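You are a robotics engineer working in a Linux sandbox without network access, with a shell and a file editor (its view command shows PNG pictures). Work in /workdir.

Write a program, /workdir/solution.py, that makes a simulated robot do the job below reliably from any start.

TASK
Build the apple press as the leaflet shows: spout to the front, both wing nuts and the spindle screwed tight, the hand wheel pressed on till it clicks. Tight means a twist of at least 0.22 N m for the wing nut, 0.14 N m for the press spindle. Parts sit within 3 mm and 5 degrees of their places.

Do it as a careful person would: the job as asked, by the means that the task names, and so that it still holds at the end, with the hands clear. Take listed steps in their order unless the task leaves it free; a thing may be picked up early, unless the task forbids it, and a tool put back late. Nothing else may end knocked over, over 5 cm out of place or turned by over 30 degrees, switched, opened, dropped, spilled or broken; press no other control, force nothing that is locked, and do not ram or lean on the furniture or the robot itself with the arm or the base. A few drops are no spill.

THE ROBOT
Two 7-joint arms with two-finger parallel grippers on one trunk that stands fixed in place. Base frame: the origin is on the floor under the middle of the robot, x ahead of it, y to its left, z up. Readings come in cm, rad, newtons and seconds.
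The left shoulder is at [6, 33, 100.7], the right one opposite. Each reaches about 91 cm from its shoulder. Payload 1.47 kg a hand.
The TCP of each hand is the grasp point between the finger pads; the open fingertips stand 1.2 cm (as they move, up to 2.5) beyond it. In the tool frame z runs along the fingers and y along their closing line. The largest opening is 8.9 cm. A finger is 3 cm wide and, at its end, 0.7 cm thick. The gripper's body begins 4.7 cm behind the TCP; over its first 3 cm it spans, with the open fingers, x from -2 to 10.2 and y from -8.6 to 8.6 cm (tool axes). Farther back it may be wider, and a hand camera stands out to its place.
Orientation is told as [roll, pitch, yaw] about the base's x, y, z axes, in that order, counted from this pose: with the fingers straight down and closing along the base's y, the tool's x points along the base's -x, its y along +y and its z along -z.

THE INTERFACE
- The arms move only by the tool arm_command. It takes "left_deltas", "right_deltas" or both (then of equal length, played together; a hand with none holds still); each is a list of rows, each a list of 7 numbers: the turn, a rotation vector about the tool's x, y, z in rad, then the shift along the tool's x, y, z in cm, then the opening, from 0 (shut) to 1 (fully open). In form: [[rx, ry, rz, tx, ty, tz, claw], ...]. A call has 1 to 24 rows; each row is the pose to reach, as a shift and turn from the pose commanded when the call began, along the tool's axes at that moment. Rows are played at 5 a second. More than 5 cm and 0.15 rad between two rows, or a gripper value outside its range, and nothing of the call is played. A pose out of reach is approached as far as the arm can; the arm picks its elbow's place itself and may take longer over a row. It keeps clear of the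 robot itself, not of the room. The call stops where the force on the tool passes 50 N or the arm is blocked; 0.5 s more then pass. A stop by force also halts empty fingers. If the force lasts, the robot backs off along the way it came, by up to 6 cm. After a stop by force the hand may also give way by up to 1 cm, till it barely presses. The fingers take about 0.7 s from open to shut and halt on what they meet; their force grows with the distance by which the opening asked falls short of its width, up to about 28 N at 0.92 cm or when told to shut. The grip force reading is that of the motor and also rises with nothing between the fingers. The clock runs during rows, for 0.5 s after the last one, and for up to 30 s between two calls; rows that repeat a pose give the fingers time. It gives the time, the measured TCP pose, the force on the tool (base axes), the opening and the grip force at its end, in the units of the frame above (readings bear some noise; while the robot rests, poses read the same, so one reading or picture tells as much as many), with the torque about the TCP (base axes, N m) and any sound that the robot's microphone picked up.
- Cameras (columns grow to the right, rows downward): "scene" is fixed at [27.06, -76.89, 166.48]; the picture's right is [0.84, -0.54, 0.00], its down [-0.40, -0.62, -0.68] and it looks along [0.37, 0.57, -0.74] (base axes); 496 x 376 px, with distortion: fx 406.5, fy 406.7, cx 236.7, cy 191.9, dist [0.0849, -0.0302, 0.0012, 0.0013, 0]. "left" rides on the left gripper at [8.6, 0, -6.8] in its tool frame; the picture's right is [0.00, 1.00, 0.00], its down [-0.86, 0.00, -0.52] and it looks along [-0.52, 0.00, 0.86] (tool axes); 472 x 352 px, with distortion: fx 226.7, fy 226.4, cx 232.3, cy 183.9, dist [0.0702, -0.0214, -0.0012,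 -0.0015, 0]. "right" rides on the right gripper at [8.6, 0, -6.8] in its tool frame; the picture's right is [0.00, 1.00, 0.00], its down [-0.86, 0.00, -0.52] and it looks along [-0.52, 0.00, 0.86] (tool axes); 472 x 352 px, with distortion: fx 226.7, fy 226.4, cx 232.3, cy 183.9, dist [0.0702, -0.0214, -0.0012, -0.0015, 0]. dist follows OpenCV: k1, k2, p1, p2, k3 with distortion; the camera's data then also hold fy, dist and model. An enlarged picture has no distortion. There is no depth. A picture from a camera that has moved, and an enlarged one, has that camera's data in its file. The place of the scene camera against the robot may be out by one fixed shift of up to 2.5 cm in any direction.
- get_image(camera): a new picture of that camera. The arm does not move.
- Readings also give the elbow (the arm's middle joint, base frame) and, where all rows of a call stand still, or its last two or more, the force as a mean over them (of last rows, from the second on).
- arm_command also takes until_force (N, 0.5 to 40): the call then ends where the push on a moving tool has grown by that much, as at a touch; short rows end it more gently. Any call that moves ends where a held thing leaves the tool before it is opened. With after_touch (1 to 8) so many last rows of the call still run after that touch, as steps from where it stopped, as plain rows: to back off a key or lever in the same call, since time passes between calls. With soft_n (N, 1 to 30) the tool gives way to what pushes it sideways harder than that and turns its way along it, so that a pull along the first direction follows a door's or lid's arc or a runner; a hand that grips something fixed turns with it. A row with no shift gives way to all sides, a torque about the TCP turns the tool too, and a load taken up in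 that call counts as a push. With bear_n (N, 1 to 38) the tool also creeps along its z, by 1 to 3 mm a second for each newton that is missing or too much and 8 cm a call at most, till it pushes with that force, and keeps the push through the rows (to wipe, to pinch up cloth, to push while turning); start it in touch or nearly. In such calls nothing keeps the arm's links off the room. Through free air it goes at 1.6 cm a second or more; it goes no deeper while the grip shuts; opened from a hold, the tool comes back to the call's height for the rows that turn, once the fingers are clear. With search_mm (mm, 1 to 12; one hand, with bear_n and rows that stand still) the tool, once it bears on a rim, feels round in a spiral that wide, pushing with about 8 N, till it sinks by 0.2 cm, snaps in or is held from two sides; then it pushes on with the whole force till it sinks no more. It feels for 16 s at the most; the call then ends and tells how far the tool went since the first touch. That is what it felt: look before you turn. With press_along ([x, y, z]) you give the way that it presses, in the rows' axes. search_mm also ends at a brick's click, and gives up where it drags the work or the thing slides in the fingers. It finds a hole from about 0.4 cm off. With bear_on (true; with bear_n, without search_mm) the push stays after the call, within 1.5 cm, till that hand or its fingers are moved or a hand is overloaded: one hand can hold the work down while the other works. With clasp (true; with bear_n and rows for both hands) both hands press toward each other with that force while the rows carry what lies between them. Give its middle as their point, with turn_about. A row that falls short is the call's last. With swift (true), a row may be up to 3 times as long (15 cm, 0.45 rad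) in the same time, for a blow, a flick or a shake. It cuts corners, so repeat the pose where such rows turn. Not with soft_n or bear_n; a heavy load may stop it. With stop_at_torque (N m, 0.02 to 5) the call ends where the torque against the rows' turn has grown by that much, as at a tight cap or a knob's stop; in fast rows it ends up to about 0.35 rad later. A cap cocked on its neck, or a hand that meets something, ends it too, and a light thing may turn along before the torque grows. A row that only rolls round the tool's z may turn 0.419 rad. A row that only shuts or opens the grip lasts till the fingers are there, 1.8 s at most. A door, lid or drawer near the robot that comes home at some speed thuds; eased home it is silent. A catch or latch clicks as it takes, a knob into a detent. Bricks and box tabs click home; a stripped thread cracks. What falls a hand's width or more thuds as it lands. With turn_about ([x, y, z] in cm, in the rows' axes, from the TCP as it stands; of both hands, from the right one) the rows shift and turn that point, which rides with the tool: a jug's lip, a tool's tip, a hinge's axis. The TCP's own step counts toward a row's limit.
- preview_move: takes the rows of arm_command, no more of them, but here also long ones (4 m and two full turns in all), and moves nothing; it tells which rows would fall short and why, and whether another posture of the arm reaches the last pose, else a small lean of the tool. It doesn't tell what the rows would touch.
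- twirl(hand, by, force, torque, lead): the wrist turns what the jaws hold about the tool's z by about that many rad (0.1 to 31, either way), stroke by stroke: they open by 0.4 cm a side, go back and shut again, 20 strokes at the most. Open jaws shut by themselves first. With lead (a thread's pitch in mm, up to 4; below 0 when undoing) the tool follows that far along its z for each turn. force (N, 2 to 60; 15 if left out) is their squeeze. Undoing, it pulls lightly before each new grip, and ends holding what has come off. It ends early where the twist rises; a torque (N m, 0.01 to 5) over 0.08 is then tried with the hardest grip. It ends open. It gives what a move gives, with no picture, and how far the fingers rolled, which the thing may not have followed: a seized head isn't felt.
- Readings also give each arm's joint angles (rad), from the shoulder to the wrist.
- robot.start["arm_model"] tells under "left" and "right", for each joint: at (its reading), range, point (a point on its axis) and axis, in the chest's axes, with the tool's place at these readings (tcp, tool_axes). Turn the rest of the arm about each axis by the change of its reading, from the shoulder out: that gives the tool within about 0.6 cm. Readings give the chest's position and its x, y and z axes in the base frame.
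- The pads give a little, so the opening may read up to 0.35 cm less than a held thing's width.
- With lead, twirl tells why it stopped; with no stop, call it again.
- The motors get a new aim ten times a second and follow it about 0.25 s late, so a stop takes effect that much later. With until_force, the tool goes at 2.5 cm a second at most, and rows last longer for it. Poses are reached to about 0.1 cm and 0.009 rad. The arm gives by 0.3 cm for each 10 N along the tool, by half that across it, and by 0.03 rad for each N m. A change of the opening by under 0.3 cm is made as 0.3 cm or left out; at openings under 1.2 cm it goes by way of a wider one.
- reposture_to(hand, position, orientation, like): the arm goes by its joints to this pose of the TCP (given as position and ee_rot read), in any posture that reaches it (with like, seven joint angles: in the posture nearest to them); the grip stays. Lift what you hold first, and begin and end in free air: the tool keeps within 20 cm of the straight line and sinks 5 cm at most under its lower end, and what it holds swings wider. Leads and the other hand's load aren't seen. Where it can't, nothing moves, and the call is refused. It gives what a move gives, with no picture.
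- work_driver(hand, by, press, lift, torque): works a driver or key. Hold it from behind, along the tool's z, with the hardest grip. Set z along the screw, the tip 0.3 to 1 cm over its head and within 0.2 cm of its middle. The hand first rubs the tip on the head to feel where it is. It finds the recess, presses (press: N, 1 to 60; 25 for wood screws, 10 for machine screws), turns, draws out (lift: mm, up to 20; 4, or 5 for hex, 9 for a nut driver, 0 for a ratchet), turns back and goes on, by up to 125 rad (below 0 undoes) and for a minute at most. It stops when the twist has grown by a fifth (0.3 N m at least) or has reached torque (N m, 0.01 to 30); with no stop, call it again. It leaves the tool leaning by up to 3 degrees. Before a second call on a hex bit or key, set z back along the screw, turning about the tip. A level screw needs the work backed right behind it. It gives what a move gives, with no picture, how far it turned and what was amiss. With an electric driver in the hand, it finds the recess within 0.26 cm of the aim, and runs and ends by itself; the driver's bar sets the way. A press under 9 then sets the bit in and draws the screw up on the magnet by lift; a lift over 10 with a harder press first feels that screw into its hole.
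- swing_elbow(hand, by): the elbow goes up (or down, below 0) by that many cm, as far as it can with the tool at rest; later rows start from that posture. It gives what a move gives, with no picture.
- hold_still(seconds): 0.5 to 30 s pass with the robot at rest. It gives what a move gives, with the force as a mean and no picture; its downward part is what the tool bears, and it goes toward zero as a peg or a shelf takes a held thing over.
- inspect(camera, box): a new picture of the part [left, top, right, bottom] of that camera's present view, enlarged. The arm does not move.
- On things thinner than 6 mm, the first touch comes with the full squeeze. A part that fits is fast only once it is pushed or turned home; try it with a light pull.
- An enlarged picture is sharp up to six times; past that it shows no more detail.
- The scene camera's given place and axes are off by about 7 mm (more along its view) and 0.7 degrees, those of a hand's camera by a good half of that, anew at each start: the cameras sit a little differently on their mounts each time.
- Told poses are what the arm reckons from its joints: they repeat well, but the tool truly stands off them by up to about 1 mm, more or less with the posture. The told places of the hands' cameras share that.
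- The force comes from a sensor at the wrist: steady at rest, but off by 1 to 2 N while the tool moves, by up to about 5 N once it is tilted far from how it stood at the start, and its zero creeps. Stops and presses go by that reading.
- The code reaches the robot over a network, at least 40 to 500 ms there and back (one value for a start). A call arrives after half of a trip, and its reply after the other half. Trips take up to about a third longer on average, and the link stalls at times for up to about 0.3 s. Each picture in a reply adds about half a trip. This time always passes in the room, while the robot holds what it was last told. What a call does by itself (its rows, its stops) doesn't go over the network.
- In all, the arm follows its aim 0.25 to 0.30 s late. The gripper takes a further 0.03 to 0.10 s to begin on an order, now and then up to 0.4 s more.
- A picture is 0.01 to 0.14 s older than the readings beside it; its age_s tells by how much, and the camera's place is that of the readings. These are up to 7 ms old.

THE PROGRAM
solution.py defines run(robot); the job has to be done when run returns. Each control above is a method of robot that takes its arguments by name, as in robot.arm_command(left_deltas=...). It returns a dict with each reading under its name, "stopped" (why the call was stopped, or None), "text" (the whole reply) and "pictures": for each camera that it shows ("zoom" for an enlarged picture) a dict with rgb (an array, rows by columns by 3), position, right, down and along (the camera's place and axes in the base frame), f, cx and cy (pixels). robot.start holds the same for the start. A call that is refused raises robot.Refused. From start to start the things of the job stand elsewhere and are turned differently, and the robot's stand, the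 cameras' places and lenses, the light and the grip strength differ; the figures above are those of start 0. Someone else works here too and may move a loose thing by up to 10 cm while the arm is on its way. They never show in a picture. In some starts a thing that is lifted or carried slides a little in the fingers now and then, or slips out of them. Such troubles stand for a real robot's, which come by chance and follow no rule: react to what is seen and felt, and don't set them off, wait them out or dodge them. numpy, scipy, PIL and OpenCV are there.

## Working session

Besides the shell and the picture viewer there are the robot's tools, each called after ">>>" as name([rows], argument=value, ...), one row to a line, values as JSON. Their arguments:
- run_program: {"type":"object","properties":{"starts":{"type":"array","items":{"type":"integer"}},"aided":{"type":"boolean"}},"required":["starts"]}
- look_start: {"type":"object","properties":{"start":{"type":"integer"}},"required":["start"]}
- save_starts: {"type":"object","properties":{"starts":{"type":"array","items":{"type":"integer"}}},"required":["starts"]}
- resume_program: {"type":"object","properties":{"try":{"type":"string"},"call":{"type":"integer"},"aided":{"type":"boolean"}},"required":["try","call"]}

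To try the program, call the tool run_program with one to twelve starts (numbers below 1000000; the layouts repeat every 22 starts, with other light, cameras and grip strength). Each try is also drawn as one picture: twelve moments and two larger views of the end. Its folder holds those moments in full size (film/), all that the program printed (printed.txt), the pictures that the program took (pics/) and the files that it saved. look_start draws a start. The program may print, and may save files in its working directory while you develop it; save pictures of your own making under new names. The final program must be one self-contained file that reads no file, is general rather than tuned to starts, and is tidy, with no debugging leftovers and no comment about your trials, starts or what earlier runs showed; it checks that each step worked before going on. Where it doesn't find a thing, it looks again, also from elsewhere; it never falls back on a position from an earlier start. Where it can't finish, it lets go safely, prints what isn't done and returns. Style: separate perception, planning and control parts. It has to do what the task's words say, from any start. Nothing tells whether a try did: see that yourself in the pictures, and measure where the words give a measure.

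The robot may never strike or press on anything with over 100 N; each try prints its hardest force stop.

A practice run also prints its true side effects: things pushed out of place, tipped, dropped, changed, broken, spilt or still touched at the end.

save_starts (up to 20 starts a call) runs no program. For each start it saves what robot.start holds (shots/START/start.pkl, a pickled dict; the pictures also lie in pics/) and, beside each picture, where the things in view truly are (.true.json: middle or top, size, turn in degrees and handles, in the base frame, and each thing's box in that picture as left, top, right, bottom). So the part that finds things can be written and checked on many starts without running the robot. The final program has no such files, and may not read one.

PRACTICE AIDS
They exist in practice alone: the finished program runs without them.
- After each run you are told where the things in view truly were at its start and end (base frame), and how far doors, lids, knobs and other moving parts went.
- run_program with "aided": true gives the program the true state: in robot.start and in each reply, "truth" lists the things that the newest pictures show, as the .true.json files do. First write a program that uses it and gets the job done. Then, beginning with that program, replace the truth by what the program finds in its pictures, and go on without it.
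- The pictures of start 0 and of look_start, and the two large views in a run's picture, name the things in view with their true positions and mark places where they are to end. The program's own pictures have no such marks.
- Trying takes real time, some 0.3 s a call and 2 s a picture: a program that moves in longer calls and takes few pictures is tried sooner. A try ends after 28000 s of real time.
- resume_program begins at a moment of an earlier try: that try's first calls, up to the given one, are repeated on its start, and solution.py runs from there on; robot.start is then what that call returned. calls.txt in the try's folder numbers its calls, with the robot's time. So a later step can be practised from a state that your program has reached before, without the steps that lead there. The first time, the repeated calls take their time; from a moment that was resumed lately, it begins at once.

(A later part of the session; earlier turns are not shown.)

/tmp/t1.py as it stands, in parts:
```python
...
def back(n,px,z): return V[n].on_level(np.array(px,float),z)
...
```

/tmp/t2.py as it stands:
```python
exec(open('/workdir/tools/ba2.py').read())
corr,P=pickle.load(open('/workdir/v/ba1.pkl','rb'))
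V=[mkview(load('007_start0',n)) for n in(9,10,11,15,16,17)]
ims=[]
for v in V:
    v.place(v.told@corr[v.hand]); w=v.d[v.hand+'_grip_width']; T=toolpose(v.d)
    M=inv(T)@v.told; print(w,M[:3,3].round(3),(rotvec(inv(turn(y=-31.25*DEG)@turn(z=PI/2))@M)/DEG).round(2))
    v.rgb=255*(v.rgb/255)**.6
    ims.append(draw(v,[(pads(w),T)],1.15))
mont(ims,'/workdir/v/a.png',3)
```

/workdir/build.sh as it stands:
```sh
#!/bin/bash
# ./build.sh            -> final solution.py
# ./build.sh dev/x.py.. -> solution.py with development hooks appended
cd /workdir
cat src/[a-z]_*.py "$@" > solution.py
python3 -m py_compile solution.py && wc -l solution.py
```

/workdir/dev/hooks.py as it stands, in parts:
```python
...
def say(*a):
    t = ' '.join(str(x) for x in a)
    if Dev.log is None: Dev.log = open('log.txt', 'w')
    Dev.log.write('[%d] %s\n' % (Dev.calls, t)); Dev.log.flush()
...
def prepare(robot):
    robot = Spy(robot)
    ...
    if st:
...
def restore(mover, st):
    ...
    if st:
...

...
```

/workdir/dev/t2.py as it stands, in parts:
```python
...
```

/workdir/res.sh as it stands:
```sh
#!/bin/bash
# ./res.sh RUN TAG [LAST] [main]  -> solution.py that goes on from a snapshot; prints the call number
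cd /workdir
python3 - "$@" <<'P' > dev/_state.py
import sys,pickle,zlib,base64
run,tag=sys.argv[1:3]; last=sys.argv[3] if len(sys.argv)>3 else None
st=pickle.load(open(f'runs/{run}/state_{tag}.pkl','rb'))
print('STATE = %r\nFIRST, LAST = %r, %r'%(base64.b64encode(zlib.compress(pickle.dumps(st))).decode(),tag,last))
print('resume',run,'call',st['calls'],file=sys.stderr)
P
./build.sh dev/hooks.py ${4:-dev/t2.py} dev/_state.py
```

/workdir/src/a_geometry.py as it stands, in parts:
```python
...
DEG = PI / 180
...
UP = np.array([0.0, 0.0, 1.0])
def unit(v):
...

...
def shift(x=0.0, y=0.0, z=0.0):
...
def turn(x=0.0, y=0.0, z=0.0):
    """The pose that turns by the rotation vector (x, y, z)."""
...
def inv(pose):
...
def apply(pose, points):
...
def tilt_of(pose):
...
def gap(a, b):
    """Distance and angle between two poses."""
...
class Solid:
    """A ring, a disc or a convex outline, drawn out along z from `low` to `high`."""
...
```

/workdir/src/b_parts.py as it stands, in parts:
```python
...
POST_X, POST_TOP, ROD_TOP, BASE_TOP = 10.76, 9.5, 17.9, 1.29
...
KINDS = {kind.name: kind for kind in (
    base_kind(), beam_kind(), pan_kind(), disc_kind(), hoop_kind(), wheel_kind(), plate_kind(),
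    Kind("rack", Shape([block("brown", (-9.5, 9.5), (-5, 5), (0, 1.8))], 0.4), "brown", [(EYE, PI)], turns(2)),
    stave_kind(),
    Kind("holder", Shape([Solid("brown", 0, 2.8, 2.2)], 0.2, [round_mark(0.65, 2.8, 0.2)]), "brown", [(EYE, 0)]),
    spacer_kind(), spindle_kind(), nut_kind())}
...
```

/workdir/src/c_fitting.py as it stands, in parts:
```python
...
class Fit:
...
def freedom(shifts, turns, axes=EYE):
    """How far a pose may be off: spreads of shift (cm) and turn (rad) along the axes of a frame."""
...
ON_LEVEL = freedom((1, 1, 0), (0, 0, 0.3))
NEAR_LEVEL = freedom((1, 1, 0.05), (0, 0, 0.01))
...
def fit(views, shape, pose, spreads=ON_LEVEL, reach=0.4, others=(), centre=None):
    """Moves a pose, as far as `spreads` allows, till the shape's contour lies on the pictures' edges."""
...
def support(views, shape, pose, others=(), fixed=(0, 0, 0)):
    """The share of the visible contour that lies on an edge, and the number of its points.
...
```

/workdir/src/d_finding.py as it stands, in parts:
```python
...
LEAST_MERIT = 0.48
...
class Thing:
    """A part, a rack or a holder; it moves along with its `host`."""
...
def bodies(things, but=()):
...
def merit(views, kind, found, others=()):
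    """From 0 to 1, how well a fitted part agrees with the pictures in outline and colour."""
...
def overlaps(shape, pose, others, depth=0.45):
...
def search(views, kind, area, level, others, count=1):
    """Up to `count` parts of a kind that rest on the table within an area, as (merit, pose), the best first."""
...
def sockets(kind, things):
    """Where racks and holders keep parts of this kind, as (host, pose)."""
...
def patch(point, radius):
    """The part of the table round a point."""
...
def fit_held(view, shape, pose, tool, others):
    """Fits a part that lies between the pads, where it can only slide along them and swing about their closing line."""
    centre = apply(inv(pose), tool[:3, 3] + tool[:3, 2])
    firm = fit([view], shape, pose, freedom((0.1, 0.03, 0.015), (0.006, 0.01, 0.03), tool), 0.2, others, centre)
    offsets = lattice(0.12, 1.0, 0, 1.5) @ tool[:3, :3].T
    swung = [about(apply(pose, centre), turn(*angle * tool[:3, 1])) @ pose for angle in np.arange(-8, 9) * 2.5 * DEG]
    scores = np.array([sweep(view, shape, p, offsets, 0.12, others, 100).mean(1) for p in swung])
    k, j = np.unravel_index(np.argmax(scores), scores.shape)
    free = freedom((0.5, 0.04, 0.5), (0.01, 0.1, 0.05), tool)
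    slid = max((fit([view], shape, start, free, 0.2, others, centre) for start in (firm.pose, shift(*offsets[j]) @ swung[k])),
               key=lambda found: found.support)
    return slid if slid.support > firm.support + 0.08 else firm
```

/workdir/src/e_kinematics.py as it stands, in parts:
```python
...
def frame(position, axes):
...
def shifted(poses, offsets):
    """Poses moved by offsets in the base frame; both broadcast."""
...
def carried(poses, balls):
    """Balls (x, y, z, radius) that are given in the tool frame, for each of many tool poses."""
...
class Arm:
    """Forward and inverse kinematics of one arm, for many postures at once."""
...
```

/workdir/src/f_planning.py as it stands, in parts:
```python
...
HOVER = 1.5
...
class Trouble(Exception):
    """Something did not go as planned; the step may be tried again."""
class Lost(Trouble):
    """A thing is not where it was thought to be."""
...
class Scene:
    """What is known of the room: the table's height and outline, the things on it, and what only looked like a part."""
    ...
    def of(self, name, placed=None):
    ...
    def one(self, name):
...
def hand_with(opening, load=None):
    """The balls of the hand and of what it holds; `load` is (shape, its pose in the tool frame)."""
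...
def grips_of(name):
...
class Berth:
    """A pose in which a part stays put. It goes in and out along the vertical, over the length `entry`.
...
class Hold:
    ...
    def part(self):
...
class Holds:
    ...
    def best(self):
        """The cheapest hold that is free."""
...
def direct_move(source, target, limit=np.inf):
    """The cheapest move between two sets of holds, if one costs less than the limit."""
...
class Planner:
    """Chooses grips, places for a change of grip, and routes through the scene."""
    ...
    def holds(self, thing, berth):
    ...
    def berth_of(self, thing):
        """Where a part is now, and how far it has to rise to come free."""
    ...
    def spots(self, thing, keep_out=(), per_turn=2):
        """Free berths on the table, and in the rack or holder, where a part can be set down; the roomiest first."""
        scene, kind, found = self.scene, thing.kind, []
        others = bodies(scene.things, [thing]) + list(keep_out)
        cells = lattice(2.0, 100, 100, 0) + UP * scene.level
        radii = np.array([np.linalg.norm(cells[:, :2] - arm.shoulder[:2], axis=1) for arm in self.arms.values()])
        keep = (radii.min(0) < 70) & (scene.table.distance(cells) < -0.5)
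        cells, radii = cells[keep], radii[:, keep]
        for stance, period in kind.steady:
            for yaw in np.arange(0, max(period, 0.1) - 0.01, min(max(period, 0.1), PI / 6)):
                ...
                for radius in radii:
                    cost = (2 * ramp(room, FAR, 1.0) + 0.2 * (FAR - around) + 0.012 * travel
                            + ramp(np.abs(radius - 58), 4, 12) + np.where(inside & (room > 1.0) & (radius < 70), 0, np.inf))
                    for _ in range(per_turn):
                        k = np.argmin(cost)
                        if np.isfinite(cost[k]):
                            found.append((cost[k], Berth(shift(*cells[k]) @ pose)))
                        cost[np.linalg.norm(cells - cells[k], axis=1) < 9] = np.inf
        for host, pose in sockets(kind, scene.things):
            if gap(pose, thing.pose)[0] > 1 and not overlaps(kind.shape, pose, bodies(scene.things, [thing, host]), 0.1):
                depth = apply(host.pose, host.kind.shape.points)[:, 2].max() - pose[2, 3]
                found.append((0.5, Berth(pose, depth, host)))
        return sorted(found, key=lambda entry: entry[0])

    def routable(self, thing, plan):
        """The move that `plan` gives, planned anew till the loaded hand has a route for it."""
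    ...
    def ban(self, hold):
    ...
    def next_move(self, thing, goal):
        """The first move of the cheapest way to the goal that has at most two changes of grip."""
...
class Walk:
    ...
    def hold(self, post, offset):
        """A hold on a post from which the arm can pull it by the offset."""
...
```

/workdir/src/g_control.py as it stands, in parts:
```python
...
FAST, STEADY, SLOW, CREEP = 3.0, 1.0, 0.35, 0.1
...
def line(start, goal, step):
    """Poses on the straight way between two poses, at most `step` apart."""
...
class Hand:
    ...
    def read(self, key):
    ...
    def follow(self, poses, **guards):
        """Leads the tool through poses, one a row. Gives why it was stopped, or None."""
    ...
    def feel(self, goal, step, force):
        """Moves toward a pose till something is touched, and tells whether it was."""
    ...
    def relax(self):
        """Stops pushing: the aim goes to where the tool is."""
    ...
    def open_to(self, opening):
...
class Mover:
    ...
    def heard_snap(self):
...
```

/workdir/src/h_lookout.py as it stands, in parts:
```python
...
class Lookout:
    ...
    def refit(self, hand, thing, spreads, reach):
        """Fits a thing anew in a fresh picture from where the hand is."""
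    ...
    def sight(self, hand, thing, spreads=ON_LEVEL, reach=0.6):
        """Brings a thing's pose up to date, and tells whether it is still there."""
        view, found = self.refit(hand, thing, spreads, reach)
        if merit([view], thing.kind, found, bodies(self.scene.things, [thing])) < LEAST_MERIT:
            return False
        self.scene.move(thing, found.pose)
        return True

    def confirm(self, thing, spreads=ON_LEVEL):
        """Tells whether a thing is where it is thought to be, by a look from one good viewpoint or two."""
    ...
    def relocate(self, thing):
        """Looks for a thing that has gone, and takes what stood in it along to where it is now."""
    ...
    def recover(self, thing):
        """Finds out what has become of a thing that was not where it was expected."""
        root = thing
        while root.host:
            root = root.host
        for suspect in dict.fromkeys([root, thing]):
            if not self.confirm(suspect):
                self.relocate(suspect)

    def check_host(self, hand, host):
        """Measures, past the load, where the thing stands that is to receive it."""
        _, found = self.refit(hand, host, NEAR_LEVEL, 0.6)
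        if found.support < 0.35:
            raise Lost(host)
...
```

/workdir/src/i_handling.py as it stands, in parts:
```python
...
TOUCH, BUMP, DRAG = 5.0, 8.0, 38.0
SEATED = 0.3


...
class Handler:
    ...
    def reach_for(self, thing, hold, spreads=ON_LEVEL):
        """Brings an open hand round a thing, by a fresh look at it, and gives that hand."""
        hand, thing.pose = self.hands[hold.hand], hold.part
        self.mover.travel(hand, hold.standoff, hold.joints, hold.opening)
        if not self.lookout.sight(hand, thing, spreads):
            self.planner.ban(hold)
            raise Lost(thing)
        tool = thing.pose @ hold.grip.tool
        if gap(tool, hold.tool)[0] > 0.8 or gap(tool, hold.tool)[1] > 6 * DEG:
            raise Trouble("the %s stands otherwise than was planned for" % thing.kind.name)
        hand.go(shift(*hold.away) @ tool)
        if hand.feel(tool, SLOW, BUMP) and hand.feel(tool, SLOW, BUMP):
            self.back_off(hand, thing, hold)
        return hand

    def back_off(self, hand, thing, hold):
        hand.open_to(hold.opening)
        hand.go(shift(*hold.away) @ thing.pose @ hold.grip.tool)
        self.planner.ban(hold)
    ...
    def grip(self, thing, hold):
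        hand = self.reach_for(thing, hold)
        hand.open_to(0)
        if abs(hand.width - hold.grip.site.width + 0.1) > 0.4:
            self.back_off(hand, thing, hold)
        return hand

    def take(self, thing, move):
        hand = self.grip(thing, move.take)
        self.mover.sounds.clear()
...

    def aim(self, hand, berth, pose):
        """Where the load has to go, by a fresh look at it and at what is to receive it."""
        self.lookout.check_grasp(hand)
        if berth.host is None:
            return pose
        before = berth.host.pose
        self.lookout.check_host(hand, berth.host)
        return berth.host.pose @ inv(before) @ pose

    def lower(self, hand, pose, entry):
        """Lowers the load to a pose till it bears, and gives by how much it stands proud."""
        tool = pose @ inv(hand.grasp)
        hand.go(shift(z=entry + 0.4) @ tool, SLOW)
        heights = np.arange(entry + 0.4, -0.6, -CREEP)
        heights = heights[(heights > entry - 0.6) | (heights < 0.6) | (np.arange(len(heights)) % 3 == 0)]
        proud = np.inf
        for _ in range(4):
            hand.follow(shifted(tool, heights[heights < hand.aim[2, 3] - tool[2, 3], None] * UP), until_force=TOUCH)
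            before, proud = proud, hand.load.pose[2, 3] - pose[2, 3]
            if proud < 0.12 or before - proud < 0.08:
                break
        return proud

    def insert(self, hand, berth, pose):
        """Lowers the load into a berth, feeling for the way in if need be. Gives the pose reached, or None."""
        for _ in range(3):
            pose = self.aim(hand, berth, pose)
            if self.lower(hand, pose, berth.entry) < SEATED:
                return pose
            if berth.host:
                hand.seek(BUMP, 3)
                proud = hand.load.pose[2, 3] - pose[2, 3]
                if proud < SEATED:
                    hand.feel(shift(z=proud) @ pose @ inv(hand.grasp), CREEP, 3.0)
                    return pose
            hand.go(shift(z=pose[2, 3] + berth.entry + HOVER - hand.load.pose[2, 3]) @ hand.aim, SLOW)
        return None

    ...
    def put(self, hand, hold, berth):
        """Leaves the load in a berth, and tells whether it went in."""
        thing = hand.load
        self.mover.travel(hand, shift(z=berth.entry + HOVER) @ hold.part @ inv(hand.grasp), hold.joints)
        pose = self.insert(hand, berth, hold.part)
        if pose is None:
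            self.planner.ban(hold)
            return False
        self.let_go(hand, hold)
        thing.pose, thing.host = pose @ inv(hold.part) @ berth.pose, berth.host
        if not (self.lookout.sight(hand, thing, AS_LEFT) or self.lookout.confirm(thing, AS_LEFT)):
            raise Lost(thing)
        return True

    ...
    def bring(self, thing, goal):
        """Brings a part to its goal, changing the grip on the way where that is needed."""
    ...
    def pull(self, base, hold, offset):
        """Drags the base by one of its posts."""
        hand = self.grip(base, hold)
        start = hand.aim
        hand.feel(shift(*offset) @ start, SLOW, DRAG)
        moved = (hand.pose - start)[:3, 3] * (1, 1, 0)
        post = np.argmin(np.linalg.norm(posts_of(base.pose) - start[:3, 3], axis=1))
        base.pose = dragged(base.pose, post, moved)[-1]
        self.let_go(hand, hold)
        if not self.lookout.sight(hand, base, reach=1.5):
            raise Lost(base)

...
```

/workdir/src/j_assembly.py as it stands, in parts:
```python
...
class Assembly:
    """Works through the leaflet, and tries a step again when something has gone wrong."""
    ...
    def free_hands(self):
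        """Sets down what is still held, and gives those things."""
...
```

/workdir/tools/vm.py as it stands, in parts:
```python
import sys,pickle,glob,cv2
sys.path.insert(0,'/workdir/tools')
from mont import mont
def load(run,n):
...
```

View /workdir/v/m.png

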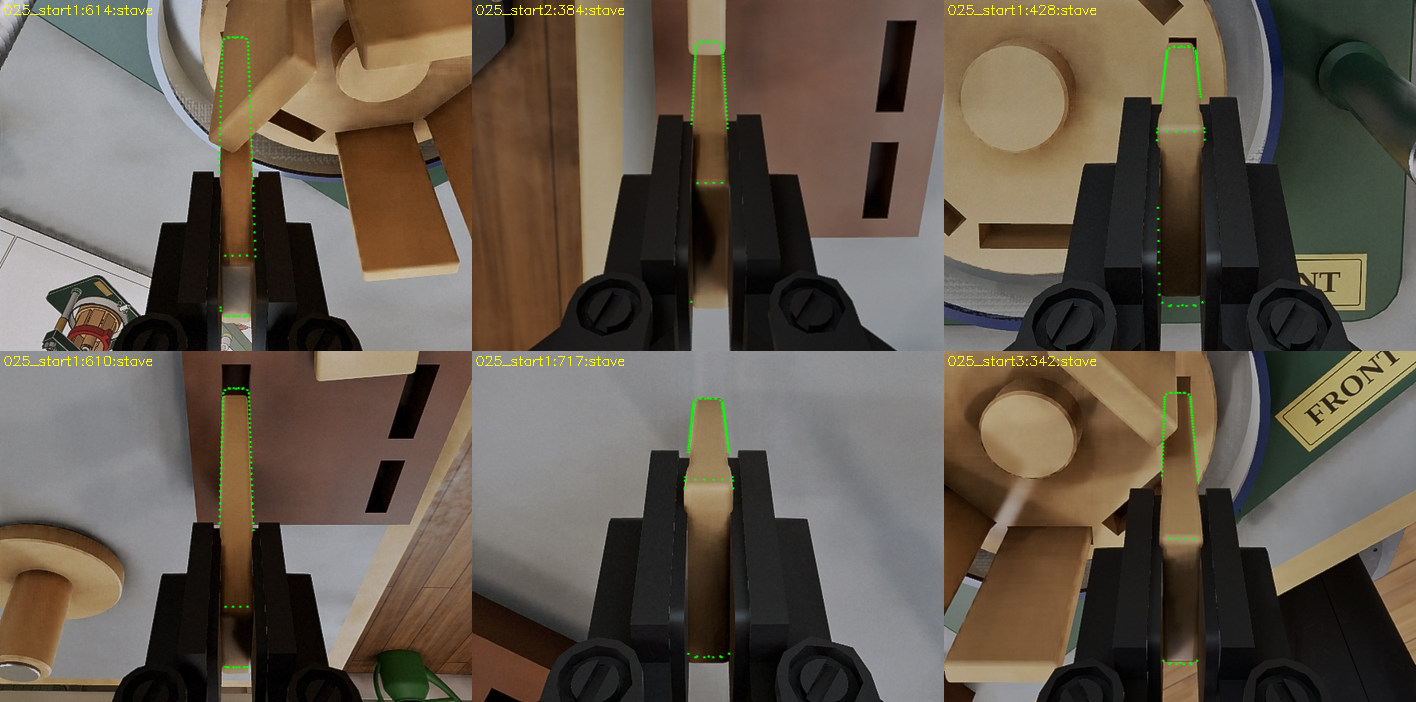

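```bash
cd /workdir && cat > /tmp/sub.py <<'P'
def sub(path, old, new, count=1):
    path='/workdir/'+path if not path.startswith('/') else path
    s=open(path).read()
    assert s.count(old)>=1, (path, old)
    assert count!=1 or s.count(old)==1, ('many', path, old)
    open(path,'w').write(s.replace(old,new) if count!=1 else s.replace(old,new,1))
P
cp /tmp/sub.py tools/sub.py; python3 - <<'P'
import sys; sys.path.insert(0,'/workdir/tools')
from sub import sub
sub('src/d_finding.py','''    """Fits a part that lies between the pads, where it can only slide along them and swing about their closing line."""
    centre = apply(inv(pose), tool[:3, 3] + tool[:3, 2])
    firm = fit([view], shape, pose, freedom((0.1, 0.03, 0.015), (0.006, 0.01, 0.03), tool), 0.2, others, centre)
''','''    """Fits a part that lies between the pads, where it can only slide along them and swing about their closing line.

    Of a part that is seen edge-on, so few edges tell of that, that only a slide straight down is reckoned with.
    """
    def telling(at):
        return support([view], shape, at, others, tool[:3, 1])

    centre = apply(inv(pose), tool[:3, 3] + tool[:3, 2])
    firm = fit([view], shape, pose, freedom((0.1, 0.03, 0.015), (0.006, 0.01, 0.03), tool), 0.2, others, centre)
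    share, count = telling(firm.pose)
    if count < 35:
        sunk = max(shifted(firm.pose, -np.arange(0.4, 1.9, 0.05)[:, None] * UP), key=telling)
        return Fit(sunk, *support([view], shape, sunk, others)) if telling(sunk)[0] > max(0.55, share + 0.3) else firm
''')
sub('src/f_planning.py','''        """Free berths on the table, and in the rack or holder, where a part can be set down; the roomiest first."""''','''        """Free berths on the table, or in its holder, where a part can be set down; the roomiest first."""''')
sub('src/f_planning.py','''        for host, pose in sockets(kind, scene.things):
            if gap(pose, thing.pose)[0] > 1 and not overlaps(kind.shape, pose, bodies(scene.things, [thing, host]), 0.1):
''','''        for host, pose in sockets(kind, scene.of("holder")):
            if host is not thing.host:
''')
h='src/h_lookout.py'
sub(h,'''        view, found = self.refit(hand, thing, spreads, reach)
        if merit([view], thing.kind, found, bodies(self.scene.things, [thing])) < LEAST_MERIT:
            return False
        self.scene.move(thing, found.pose)
        return True
''','''        scene, others = self.scene, bodies(self.scene.things, [thing])
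        view, found = self.refit(hand, thing, spreads, reach)
        value, pose = merit([view], thing.kind, found, others), found.pose
        if value < 0.68 and thing.host is None and len(thing.kind.stances) > 1:
            for rival, other_pose in search([view], thing.kind, patch(thing.middle, 1.0), scene.level, others):
                if rival > value + 0.06:
                    value, pose = rival, other_pose
        if value >= LEAST_MERIT:
            scene.move(thing, pose)
        return value >= LEAST_MERIT
''')
sub(h,'''            if not self.confirm(suspect):
                self.relocate(suspect)

    def check_host(self, hand, host):
        """Measures, past the load, where the thing stands that is to receive it."""
        _, found = self.refit(hand, host, NEAR_LEVEL, 0.6)
''','''            loose = suspect.kind.sites and not (suspect.host or suspect.placed)
            if loose or not self.confirm(suspect):
                self.relocate(suspect)

    def check_host(self, hand, host, spreads):
        """Measures, past the load, where the thing stands that is to receive it."""
        _, found = self.refit(hand, host, spreads, 0.6)
''')
i='src/i_handling.py'
sub(i,'SEATED = 0.3\n','SEATED = 0.4\n')
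sub(i,'''    def aim(self, hand, berth, pose):''','''    def aim(self, hand, berth, pose, spreads):''')
sub(i,'''self.lookout.check_host(hand, berth.host)''','''self.lookout.check_host(hand, berth.host, spreads)''')
sub(i,'''heights = np.arange(entry + 0.4, -0.6, -CREEP)''','''heights = np.arange(entry + 0.4, -1.2, -CREEP)''')
sub(i,'''        """Lowers the load into a berth, feeling for the way in if need be. Gives the pose reached, or None."""
        for _ in range(3):
            pose = self.aim(hand, berth, pose)
            if self.lower(hand, pose, berth.entry) < SEATED:
                return pose
''','''        """Lowers the load into a berth, feeling for the way in if need be. Gives the pose reached, or None."""
        for spreads in (NEAR_LEVEL, ON_LEVEL):
            pose = self.aim(hand, berth, pose, spreads)
            if self.lower(hand, pose, berth.entry) < (SEATED if berth.host else HOVER):
                return pose
''')
sub(i,'''        """Leaves the load in a berth, and tells whether it went in."""''','''        """Leaves the load in a berth."""''')
sub(i,'''            self.planner.ban(hold)
            return False
''','''            self.planner.ban(hold)
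            raise Lost(berth.host or thing, "did not take the " + thing.kind.name if berth.host else "found no footing")
''')
sub(i,'''            raise Lost(thing)
        return True

    def carry(self, thing, plan):
        """Makes the move that `plan` gives. A part that does not go in is put back."""
        move = self.planner.routable(thing, plan)
        hand = self.take(thing, move)
        if not self.put(hand, move.leave, move.target):
            self.put(hand, move.take, move.source)
            raise Trouble("the %s did not go in" % thing.kind.name)
        return move
''','''            raise Lost(thing)

    def carry(self, thing, plan):
        """Makes the move that `plan` gives."""
        move = self.planner.routable(thing, plan)
        self.put(self.take(thing, move), move.leave, move.target)
        return move
''')
sub(i,'''        """Drags the base by one of its posts."""
        hand = self.grip(base, hold)
        start = hand.aim
        hand.feel(shift(*offset) @ start, SLOW, DRAG)
        moved''','''        """Drags the base by one of its posts; the aim runs ahead, as the arm gives under the load."""
        hand = self.grip(base, hold)
        start, way = hand.aim, unit(offset)
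        for _ in range(4):
            missing = min(way @ (offset - (hand.pose - start)[:3, 3]), MOST_GIVE - gap(hand.aim, hand.pose)[0])
            if missing < 0.3 or hand.feel(shift(*missing * way) @ hand.aim, SLOW, DRAG):
                break
        moved''')
sub(i,'SEATED = 0.4\n','SEATED, MOST_GIVE = 0.4, 4.4\n')
sub(i,'''        hand.open_to(0)
        for force in (16.0, 24.0, 32.0, 38.0, None):
            if not self.mover.heard_snap():
                hand.follow(line(hand.aim, shift(z=-2.0) @ tool, CREEP), **({"until_force": force} if force else {}))
''','''        hand.open_to(0)
        hand.feel(shift(z=-HOVER) @ tool, SLOW / 2, TOUCH)
        for force in (20.0, 30.0, 40.0, None):
            if not self.mover.heard_snap():
                hand.relax()
                hand.follow(line(hand.aim, shift(z=-MOST_GIVE) @ hand.aim, 0.21), **({"until_force": force} if force else {}))
''')
P
grep -n "def shifted" -A6 src/e_kinematics.py | head -3; W=250 ./lg 023 | grep -i "snap\|until_force.: [123][0-9]" | grep -v SNAPSHOT | head; W=250 ./lg 024 | grep -i "snap\|until_force.: [123][0-9]"| grep -v SNAPSHOT | head; tail -8 runs/024_start4/full.txt | cut -c1-220
```

```text
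13:def shifted(poses, offsets):
14-    """Poses moved by offsets in the base frame; both broadcast."""
15-    shape = np.broadcast_shapes(poses.shape[:-2], np.shape(offsets)[:-1])
[640] {'until_force': 10} -> stopped in row 9 (right hand): TOUCH
[642] {'until_force': 15} -> stopped in row 13 (right hand): TOUCH
[644] {'until_force': 20} -> stopped in row 17 (right hand): TOUCH
[646] {'until_force': 25} -> stopped in row 19 (right hand): TOUCH
[648] {'until_force': 30} -> heard: snap | stopped in row 23 (right hand): TOUCH
[642] {'until_force': 16.0} -> heard: snap | stopped in row 13 (right hand): TOUCH
[637] t2204.2 r arm_ n3 [0.    0.    0.    0.    0.    0.    0.563] -> [65.0, -18.65, 96.09] [0.002, -0.002, -3.002] w4.99 F[0.7, -1.7, -0.2] T[0.27, 0.1, 0.02] g0.0
[638] t2207.2 r arm_ n10 [ 0.     0.     0.     0.007  0.002 -5.     0.563] -> [65.0, -18.68, 101.06] [0.002, -0.002, -3.002] w4.99 F[1.0, -1.5, -0.4] T[0.25, 0.14, 0.02] g0.0
[640] t2211.8 r arm_ n12 [ 0.001 -0.001 -0.756  0.023 -0.041  2.048  0.   ] -> [65.04, -18.67, 99.03] [-0.003, 0.002, -2.246] w0.0 F[0.7, -1.7, 0.4] T[0.27, 0.11, 0.02] g22.1
[641] t2217.5 r arm_ n24 [ 0.  -0.  -0.   0.   0.   2.2  0. ] -> [65.08, -18.7, 97.51] [0.002, 0.007, -2.246] w0.0 F[-0.7, -2.2, 8.8] T[0.19, 0.22, 0.03] g22.1
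[642] t2221.2 r arm_ n15 [ 0.  -0.  -0.   0.   0.   1.3  0. ] -> [65.07, -18.71, 97.41] [0.005, 0.002, -2.239] w0.0 F[0.8, -1.7, 0.2] T[0.27, 0.12, 0.02] g23.4
[643] t2222.9 r arm_ n4 [-0.005  0.002 -0.003 -0.057  0.038 -0.571  0.   ] -> [65.06, -18.72, 98.02] [0.005, 0.002, -2.239] w0.0 F[0.7, -1.5, -0.3] T[0.24, 0.1, 0.02] g22.5
[644] t2225.2 r arm_ n7 [ 0.005 -0.002  0.003  0.063 -0.022 -3.129  0.   ] -> [65.0, -18.64, 101.09] [0.005, 0.002, -2.239] w0.0 F[0.7, -1.9, 0.2] T[0.31, 0.09, 0.03] g22.1
[645] t2231.1 r arm_ n24 [ -0.196   0.406   0.885 -39.749  -0.446 -10.99    0.   ] -> [39.99, -49.49, 112.11] [0.001, 0.433, -3.142] w0.0 F[1.2, -1.2, -0.7] T[0.19, 0.12, 0.1] g23.2
```

```bash
cd /workdir && ./res.sh 025_start3 base_within_reach basket_disc
```

```text
2630 solution.pyresume 025_start3 call 154
```

>>> resume_program(try="025_start3", call=154, aided=true)

```text
start 3: the program ran to its end; ended at 518 s after 43 calls; force stops 0; side effects: none; picture: runs/026_start3/film.png
truly, at the start (base frame, cm): apple press base middle [72.8, -8.8, 82.9], turned -89.0 degrees; juice pan middle [76.2, 18.9, 75.2], turned -95.0 degrees; basket disc middle [77.3, -31.0, 75.6], turned -85.0 degrees; basket stave middle [53.9, 23.7, 78.3], turned -86.0 degrees; basket stave middle [54.2, 19.1, 78.3], turned -86.0 degrees; basket stave middle [54.5, 14.5, 78.3], turned -86.0 degrees; basket stave middle [54.8, 10.0, 78.3], turned -86.0 degrees; basket stave middle [60.3, 24.1, 78.3], turned -86.0 degrees; basket stave middle [60.6, 19.6, 78.3], turned -86.0 degrees; basket stave middle [60.9, 15.0, 78.3], turned -86.0 degrees; basket stave middle [61.2, 10.4, 78.3], turned -86.0 degrees; basket hoop middle [86.4, -58.8, 74.8], turned 149.0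 degrees; pressing plate middle [63.8, 35.2, 77.1], turned 3.0 degrees; cross beam middle [53.4, -9.0, 75.6], turned -93.0 degrees; brass spacer middle [52.3, -32.4, 76.0], turned 38.0 degrees; brass spacer middle [71.1, -46.6, 76.0], turned -160.0 degrees
truly, at the end (base frame, cm): apple press base middle [64.1, -8.6, 82.9], turned -82.0 degrees; juice pan middle [62.7, -8.9, 76.5], turned -82.0 degrees; basket disc middle [64.3, -8.6, 77.3], turned -81.0 degrees; basket stave middle [53.9, 23.7, 78.3], turned -86.0 degrees; basket stave middle [54.2, 19.1, 78.3], turned -86.0 degrees; basket stave middle [54.5, 14.5, 78.3], turned -86.0 degrees; basket stave middle [54.8, 10.0, 78.3], turned -86.0 degrees; basket stave middle [60.3, 24.1, 78.3], turned -86.0 degrees; basket stave middle [60.6, 19.6, 78.3], turned -86.0 degrees; basket stave middle [60.9, 15.0, 78.3], turned -86.0 degrees; basket stave middle [61.2, 10.4, 78.3], turned -86.0 degrees; basket hoop middle [86.4, -58.8, 74.8], turned 149.0 degrees; pressing plate middle [63.8, 35.2, 77.1], turned 3.0 degrees; cross beam middle [64.0, 48.0, 75.6], turned 0.0 degrees; brass spacer middle [52.3, -32.4, 76.0], turned 38.0 degrees; brass spacer middle [71.1, -46.6, 76.0], turned -160.0 degrees
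undone ['stave 1'] cpu 7
```

```bash
cd /workdir && ls runs | tail -1 && W=220 ./lg 026
```

```text
026_start3
[154] ===== juice pan cpu 1
[154] routable pan c1.0 left w0.5 t0>0 [77.75 18.74 74.04] y-95.0 t0.0 -> [64.12 -8.52 75.33] y-81.8 t0.0 base
[158] refit pan sup 0.85 n506 [0.004 -0.023 0.] [-0. -0. 0.31] err [-0.04 -0.05 0.04] yaw 0.3 
[163] grasp pan sup 0.72 n240 tool-frame [-0.008 -0.002 0.005] [-0.03 -0.14 -0.1] w 0.32 err [-0.07 -0.01 0.2] yaw -0.4 (true tilt 1)
[167] grasp pan sup 0.74 n240 tool-frame [-0.013 -0.007 -0.017] [0.12 -0.28 0.] w 0.32 err [-0.06 0.04 0.13] yaw 0.3 (true tilt 1)
[168] refit base sup 0.61 n106 [0.056 -0.087 -0.002] [0. 0. -0.13] err [0.07 -0.01 0.09] yaw 0.0 
[170] {'until_force': 5.0} -> stopped in row 21 (left hand): TOUCH
[170] lower pan proud 0.05 [0.072 -0.017 0.046] [-0.02 -0.27 0.26] [0.2 0. -1.7] [0.05 0.12 0.03] err [-0.04 0.04 0.07] yaw 0.3 
[173] refit pan sup 0.84 n520 [0.081 -0.03 0.] [-0. -0. 0.34] err [-0.03 0.03 0.03] yaw 0.4 
[173] fit_part misfit [0.081 -0.03 0.] [-0. -0. 0.34]
[173] SNAPSHOT juice_pan
[173] ===== basket disc cpu 4
[173] routable disc c1.1 right w3.2 t8>8 [77.44 -30.93 74.04] y-175.1 t0.0 -> [64.26 -8.64 75.73] y-171.6 t0.0 pan
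[182] refit disc sup 0.95 n423 [-0.062 -0.039 0.] [0. -0. 0.06] err [0.08 0.03 0.04] yaw -0.1 
[187] grasp disc sup 0.94 n341 tool-frame [-0.03 -0.001 -0.01] [0.02 -0.22 -0.01] w 3.16 err [0.06 -0.01 0.06] yaw -0.0 
[191] grasp disc sup 0.92 n341 tool-frame [0.006 0.002 -0.006] [-0.01 -0.03 -0.04] w 3.16 err [0.06 0.01 0.01] yaw 0.5 
[192] refit pan sup 0.75 n338 [0.055 0.009 0.006] [-0. -0. 0.] err [0.03 0.04 0.03] yaw 0.4 
[194] {'until_force': 5.0} -> stopped in row 21 (right hand): TOUCH
[194] lower disc proud 0.01 [0.058 -0.005 0.006] [0.02 -0.03 0.11] [-0.6 -0.8 1.1] [0.16 0. 0.02] err [0.07 -0.03 0.04] yaw -0.5 
[197] refit disc sup 0.94 n424 [0.065 0.01 0.] [-0. -0. 0.26] err [0.08 -0.02 0.03] yaw -0.4 
[197] fit_part misfit [0.065 0.01 0.] [-0. -0. 0.26]
[197] SNAPSHOT basket_disc
[197] END SystemExit() ['run:2625', 'go_on:2445', 'attempt:2430', 'work_on:2608']
```

```bash
cd /workdir && python3 - <<'P'
import sys; sys.path.insert(0,'/workdir/tools')
from sub import sub
sub('src/i_handling.py','''        if abs(hand.width - hold.grip.site.width + 0.1) > 0.4:''','''        width = hold.grip.site.width
        if abs(hand.width - width + 0.1) > min(0.4, 0.6 * width):''')
P
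cat > dev/t3.py <<'P'
def run(robot):
    robot, st = prepare(robot)
    A = Assembly(robot); m = A.mover; restore(m, st)
    sc = A.scene
    for rep in range(2):
        goal = Berth(shift(56, -50 - 6 * rep, sc.level) @ turn(z=0.3))
        for k in range(4):
            try:
                nut = min([t for t in sc.of('nut') if tilt_of(t.pose) > 1], key=lambda t: -t.pose[1, 3])
                A.handler.bring(nut, goal); break
            except Lost as e:
                say('TROUBLE', e); A.free_hands(); A.lookout.recover(e.thing)
            except Trouble as e:
                say('TROUBLE', e)
    print('cpu %.0f' % time.process_time())
P
./res.sh 025_start0 base_within_reach none dev/t3.py
cat > /tmp/pl.py <<'P'
exec(open('/workdir/tools/env.py').read())
st=pickle.load(open('/workdir/runs/025_start0/state_base_within_reach.pkl','rb'))
s0=st['start']; chest=frame(s0['chest position'],s0['chest axes'])
arms={n:Arm(s0['arm_model'][n],chest) for n in('right','left')}
sc=Scene(st['level'],Solid('table',0,200,outline=st['table']),[Thing(KINDS[k],p,pl) for k,p,pl in st['things']])
pl=Planner(arms,sc); nut=max(sc.of('nut'),key=lambda t:t.pose[1,3]); nut.pose=nut.pose@turn(z=-17.5*DEG)
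goal=Berth(shift(56,-50,sc.level)@turn(z=0.3))
for k in range(3):
    t=time.time(); m=pl.next_move(nut,goal)
    print(m.cost,m.take.hand,m.take.grip.site.width,180-tilt_of(m.take.tool)/DEG,180-tilt_of(m.leave.tool)/DEG,m.leave.part[:3,3],m.target is goal,time.time()-t)
    if m.target is goal: break
    nut.pose=m.leave.part
P
python3 /tmp/pl.py
```

```text
2628 solution.pyresume 025_start0 call 168
Traceback (most recent call last):
  File "/tmp/pl.py", line 10, in <module>
    print(m.cost,m.take.hand,m.take.grip.site.width,180-tilt_of(m.take.tool)/DEG,180-tilt_of(m.leave.tool)/DEG,m.leave.part[:3,3],m.target is goal,time.time()-t)
          ^^^^^^
AttributeError: 'NoneType' object has no attribute 'cost'
```

```bash
cd /workdir && cat >> tools/env.py <<'P'
def sload(run,tag):
    st=pickle.load(open(glob.glob(f'/workdir/runs/{run}*/state_{tag}.pkl')[0],'rb'))
    s0=st['start']; chest=frame(s0['chest position'],s0['chest axes'])
    arms={n:Arm(s0['arm_model'][n],chest) for n in('right','left')}
    sc=Scene(st['level'],Solid('table',0,200,outline=st['table']),[Thing(KINDS[k],p,pl) for k,p,pl in st['things']])
    for t,k in zip(sc.things,st.get('hosts',[])): t.host=None if k is None else sc.things[k]
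    return Planner(arms,sc),sc
def chain(pl,thing,goal):
    for k in range(4):
        t=time.time(); m=pl.next_move(thing,goal)
        if m is None: print('  NONE %.1fs'%(time.time()-t)); return False
        print('  c%.1f %s w%.1f t%.0f>%.0f'%(m.cost,m.take.hand,m.take.grip.site.width,180-tilt_of(m.take.tool)/DEG,180-tilt_of(m.leave.tool)/DEG),m.leave.part[:3,3].round(1),'tilt %.0f'%(tilt_of(m.leave.part)/DEG),m.target is goal,'%.1fs'%(time.time()-t))
        thing.pose,thing.host=m.leave.part,m.target.host
        if m.target is goal: return True
P
cat > /tmp/pl.py <<'P'
exec(open('/workdir/tools/env.py').read())
pl,sc=sload('025_start0','base_within_reach')
nut=max(sc.of('nut'),key=lambda t:t.pose[1,3]); nut.pose=nut.pose@turn(z=-17.5*DEG)
print([ (g.site.width,round(g.cost,1)) for g in grips_of('nut') if g.site.width<3])
h=pl.holds(nut,pl.berth_of(nut)); print(len(h.costs),h.best())
g=[g for g in grips_of('nut') if g.site.width<3]
for tw in nut.kind.twins:
  for x in g:
    tool=nut.pose@tw@x.tool; b=carried(tool,hand_with(2.15)); k=np.argmin(b[:,2]-b[:,3]); print(180-tilt_of(tool)/DEG,b[k],sc.level)
P
python3 /tmp/pl.py
```

```text
[(2.15, 0.0), (2.15, 0.0)]
420 Hold(hand='right', grip=Grip(tool=array([[ 1.   ,  0.   ,  0.   ,  0.   ],
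       [-0.   , -0.   ,  1.   , -2.227],
       [ 0.   , -1.   , -0.   ,  1.08 ],
       [ 0.   ,  0.   ,  0.   ,  1.   ]]), site=Site(at=array([[ 1.  ,  0.  ,  0.  ,  0.  ],
       [ 0.  ,  0.  , -1.  ,  0.  ],
       [ 0.  ,  1.  ,  0.  ,  1.08],
       [ 0.  ,  0.  ,  0.  ,  1.  ]]), width=2.15, depths=(0.3,), cost=0.0, askew=0, offsets=(0, 0.5, 0.95)), cost=0.0), tool=array([[  0.002,  -1.   ,   0.001,  59.992],
       [ -0.954,  -0.002,  -0.301, -33.018],
       [  0.301,   0.   ,  -0.954,  77.037],
       [  0.   ,   0.   ,   0.   ,   1.   ]]), joints=array([ 0.18 ,  0.542, -0.095,  1.919, -0.38 ,  0.749,  1.955]), opening=4.55, away=array([-0.003,  1.504,  4.769]))
162.5 [ 60.011 -41.724  49.424   4.6  ] 74.01351257150904
162.5 [ 60.011 -41.724  49.424   4.6  ] 74.01351257150904
17.49999999999997 [ 61.041 -32.386  74.293   0.   ] 74.01351257150904
17.49999999999997 [ 58.941 -32.39   74.293   0.   ] 74.01351257150904
```

```bash
cd /workdir && cat > /tmp/pl.py <<'P'
exec(open('/workdir/tools/env.py').read())
pl,sc=sload('025_start0','cross_beam')
nut=max(sc.of('nut'),key=lambda t:t.pose[1,3]); p0=nut.pose.copy()
base=sc.one('base')
goals={'stand':Berth(shift(56,-50,sc.level)@turn(z=0.3)),'rod1':Berth(base.pose@shift(POST_X,0,16.65),1.25,base),'rod2':Berth(base.pose@shift(-POST_X,0,16.65),1.25,base)}
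for name,goal in goals.items():
  for roll in (0,-17.5):
    print(name,roll); nut.pose=p0@turn(z=roll*DEG); nut.host=None; chain(pl,nut,goal)
nut.pose=p0@turn(z=-17.5*DEG)
src=pl.holds(nut,pl.berth_of(nut))
for price,b in pl.spots(nut)[:30]:
    if tilt_of(b.pose)>1:
        m=direct_move(src,pl.holds(nut,b)); print(round(price,2),b.pose[:3,3].round(0),m and m.cost)
P
python3 /tmp/pl.py
```

```text
stand 0
  c0.1 right w2.1 t0>0 [ 54.  -56.9  74.9] tilt 90 False 3.1s
  c8.2 right w4.5 t60>30 [ 56. -50.  74.] tilt 0 True 2.9s
stand -17.5
  c0.9 right w2.1 t17>0 [ 54.  -56.9  74.9] tilt 90 False 3.2s
  c8.2 right w4.5 t60>30 [ 56. -50.  74.] tilt 0 True 2.8s
rod1 0
  c0.1 right w2.1 t0>0 [ 54.  -56.9  74.9] tilt 90 False 3.0s
  c8.7 right w4.5 t60>30 [63.  -2.1 90.7] tilt 0 True 2.9s
rod1 -17.5
  c0.9 right w2.1 t17>0 [ 54.  -56.9  74.9] tilt 90 False 3.2s
  c8.7 right w4.5 t60>30 [63.  -2.1 90.7] tilt 0 True 2.8s
rod2 0
  c0.1 right w2.1 t0>0 [ 54.  -56.9  74.9] tilt 90 False 9.0s
  c10.1 right w4.5 t38>53 [ 67.8 -23.1  90.7] tilt 0 True 2.9s
rod2 -17.5
  c0.5 right w2.1 t17>0 [ 53.  -57.4  74.9] tilt 90 False 9.8s
  c10.1 right w4.5 t30>60 [ 67.8 -23.1  90.7] tilt 0 True 3.1s
0.3 [ 54. -57.  75.] 0.8623278140344687
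0.3 [ 53. -57.  75.] 0.5462030726390897
0.3 [ 53. -57.  75.] 0.5193804974151828
0.3 [ 53. -58.  75.] 0.4937840633235929
0.3 [ 53. -59.  75.] 0.46767165475821404
0.3 [ 53. -59.  75.] 0.4408195420634137
0.3 [ 54. -59.  75.] 0.4632967941600164
0.3 [ 55. -59.  75.] 0.4895247445282661
0.3 [ 55. -59.  75.] 0.5150289741578451
0.3 [ 55. -58.  75.] 0.5417425877083659
0.3 [ 55. -57.  75.] 0.8668339187694941
0.3 [ 55. -57.  75.] 0.8399941144157075
0.35 [ 60. -33.  75.] 0.8385972230571986
0.35 [ 59. -33.  75.] 1.2154750906201013
0.35 [ 59. -33.  75.] 0.5430575841619039
0.35 [ 59. -34.  75.] 0.516258592302269
0.35 [ 59. -35.  75.] 0.9440209545713378
0.35 [ 59. -35.  75.] 0.4645254986081795
```

```bash
cd /workdir && python3 - <<'P'
import sys; sys.path.insert(0,'/workdir/tools')
from sub import sub
sub('dev/t3.py','''        goal = Berth(shift(56, -50 - 6 * rep, sc.level) @ turn(z=0.3))
''','''        goal = Berth(sc.one('base').pose @ shift(POST_X * (2 * rep - 1), 0, 16.65), 1.25, sc.one('base'))
''')
sub('dev/t3.py','''[t for t in sc.of('nut') if tilt_of(t.pose) > 1]''','''[t for t in sc.of('nut') if t.pose[2, 3] < 80]''')
P
./res.sh 025_start0 base_within_reach none dev/t3.py
```

```text
2628 solution.py
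resume 025_start0 call 168
```

>>> resume_program(try="025_start0", call=168, aided=false)

```text
start 0: the program ran to its end; ended at 592 s after 58 calls; force stops 0; side effects: none; picture: runs/027_start0/film.png
truly, at the start (base frame, cm): apple press base middle [72.4, -10.9, 82.9], turned 94.0 degrees; juice pan middle [80.3, 15.4, 75.2], turned -83.0 degrees; basket disc middle [79.8, -34.1, 75.6], turned -89.0 degrees; basket stave middle [52.5, 25.3, 78.3], turned -88.0 degrees; basket stave middle [52.6, 20.7, 78.3], turned -88.0 degrees; basket stave middle [52.8, 16.1, 78.3], turned -88.0 degrees; basket stave middle [52.9, 11.5, 78.3], turned -88.0 degrees; basket stave middle [58.9, 25.5, 78.3], turned -88.0 degrees; basket stave middle [59.0, 20.9, 78.3], turned -88.0 degrees; basket stave middle [59.2, 16.3, 78.3], turned -88.0 degrees; basket stave middle [59.3, 11.7, 78.3], turned -88.0 degrees; basket hoop middle [85.1, -52.9, 74.8], turned 51.0 degrees; pressing plate middle [70.4, 37.3, 77.1], turned 35.0 degrees; cross beam middle [57.4, -6.3, 75.6], turned 87.0 degrees; brass spacer middle [67.6, -33.7, 76.0], turned -13.0 degrees; brass spacer middle [86.0, -14.4, 76.0], turned 73.0 degrees
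truly, at the end (base frame, cm): apple press base middle [65.5, -12.7, 82.9], turned 103.0 degrees; juice pan middle [80.3, 15.4, 75.2], turned -83.0 degrees; basket disc middle [79.8, -34.1, 75.6], turned -89.0 degrees; basket stave middle [52.5, 25.3, 78.3], turned -88.0 degrees; basket stave middle [52.6, 20.7, 78.3], turned -88.0 degrees; basket stave middle [52.8, 16.1, 78.3], turned -88.0 degrees; basket stave middle [52.9, 11.5, 78.3], turned -88.0 degrees; basket stave middle [58.9, 25.5, 78.3], turned -88.0 degrees; basket stave middle [59.0, 20.9, 78.3], turned -88.0 degrees; basket stave middle [59.2, 16.3, 78.3], turned -88.0 degrees; basket stave middle [59.3, 11.7, 78.3], turned -88.0 degrees; basket hoop middle [85.1, -52.9, 74.8], turned 51.0 degrees; pressing plate middle [70.4, 37.3, 77.1], turned 35.0 degrees; cross beam middle [56.0, -60.1, 75.6], turned -90.0 degrees; brass spacer middle [67.6, -33.7, 76.0], turned -13.0 degrees; brass spacer middle [86.0, -14.4, 76.0], turned 73.0 degrees
cpu 63
```

```bash
cd /workdir && ls runs | tail -1 && W=220 ./lg 027
```

```text
027_start0
[168] routable nut c0.2 right w2.1 t0>0 [58.91 -33.69 74.91] y-89.9 t90.0 -> [59.03 -34.56 74.91] y-60.0 t90.0 None
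[171] refit nut sup 0.70 n274 [-0.014 0.06 0.] [0. -0. -0.18] 
[171] TROUBLE the nut stands otherwise than was planned for
[171] routable nut c0.4 right w2.1 t17>0 [58.9 -33.65 74.91] y-90.0 t90.0 -> [60. -35.12 74.91] y-0.0 t90.0 None
[176] refit nut sup 0.86 n213 [-0.019 -0.055 0.] [0. -0. -0.27] 
[181] grasp nut sup 0.83 n165 tool-frame [0.003 -0.011 0.] [0.02 -0.01 0.15] w 2.07 
[185] grasp nut sup 0.82 n165 tool-frame [-0.014 -0.006 -0.] [0.01 -0. 0.09] w 2.07 
[187] {'until_force': 5.0} -> stopped in row 9 (right hand): TOUCH
[187] lower nut proud 0.01 [-0.006 -0.016 0.009] [0.16 -0.07 -0.21] [-0.7 0.3 -0.2] [-0.02 -0.13 0.01] 
[190] refit nut sup 0.57 n212 [0.357 -0.017 0.] [0. -0. 0.13] 
[190] routable nut c2.3 right w2.1 t17>0 [60.28 -35.13 74.91] y-1.2 t90.0 -> [60. -35.12 74.91] y-0.0 t90.0 None
[194] refit nut sup 0.77 n217 [0.062 0.014 0.] [-0. 0. 1.1] 
[199] grasp nut sup 0.79 n165 tool-frame [-0.013 -0.009 0.] [0.02 0.06 -0.15] w 2.07 
[203] grasp nut sup 0.76 n165 tool-frame [0.006 -0.006 0.] [0.01 0.04 0.05] w 2.07 
[205] {'until_force': 5.0} -> stopped in row 9 (right hand): TOUCH
[205] lower nut proud 0.06 [0.029 0.053 0.057] [0.24 0.1 -0.24] [-1. 0.5 -0.3] [-0.05 -0.17 0.01] 
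[208] refit nut sup 0.37 n214 [0.049 0.052 0.] [-0. 0. -0.1] 
[208] routable nut c1.2 right w2.1 t17>0 [59.71 -35.08 74.91] y-0.6 t90.0 -> [60. -35.12 74.91] y-0.0 t90.0 None
[212] refit nut sup 0.82 n213 [-0.035 0.031 0.] [0. -0. 0.19] 
[217] grasp nut sup 0.81 n165 tool-frame [0.014 -0.009 0.] [0.02 -0.03 -0.12] w 2.07 
[221] grasp nut sup 0.81 n165 tool-frame [0.004 -0.007 0.] [0.01 0. -0.1] w 2.07 
[223] {'until_force': 5.0} -> stopped in row 9 (right hand): TOUCH
[223] lower nut proud 0.03 [-0.015 -0.004 0.033] [0.22 0.17 0.13] [-1.5 -0.1 0.1] [0.04 -0.2 0.01] 
[226] refit nut sup 0.23 n212 [0.189 -0.047 0.] [-0. -0. -0.] 
[226] TROUBLE no way to move the nut
[226] TROUBLE no way to move the nut
[226] TROUBLE no way to move the nut
[226] TROUBLE no way to move the nut
[226] TROUBLE no way to move the nut
[226] TROUBLE no way to move the nut
[226] TROUBLE no way to move the nut
```

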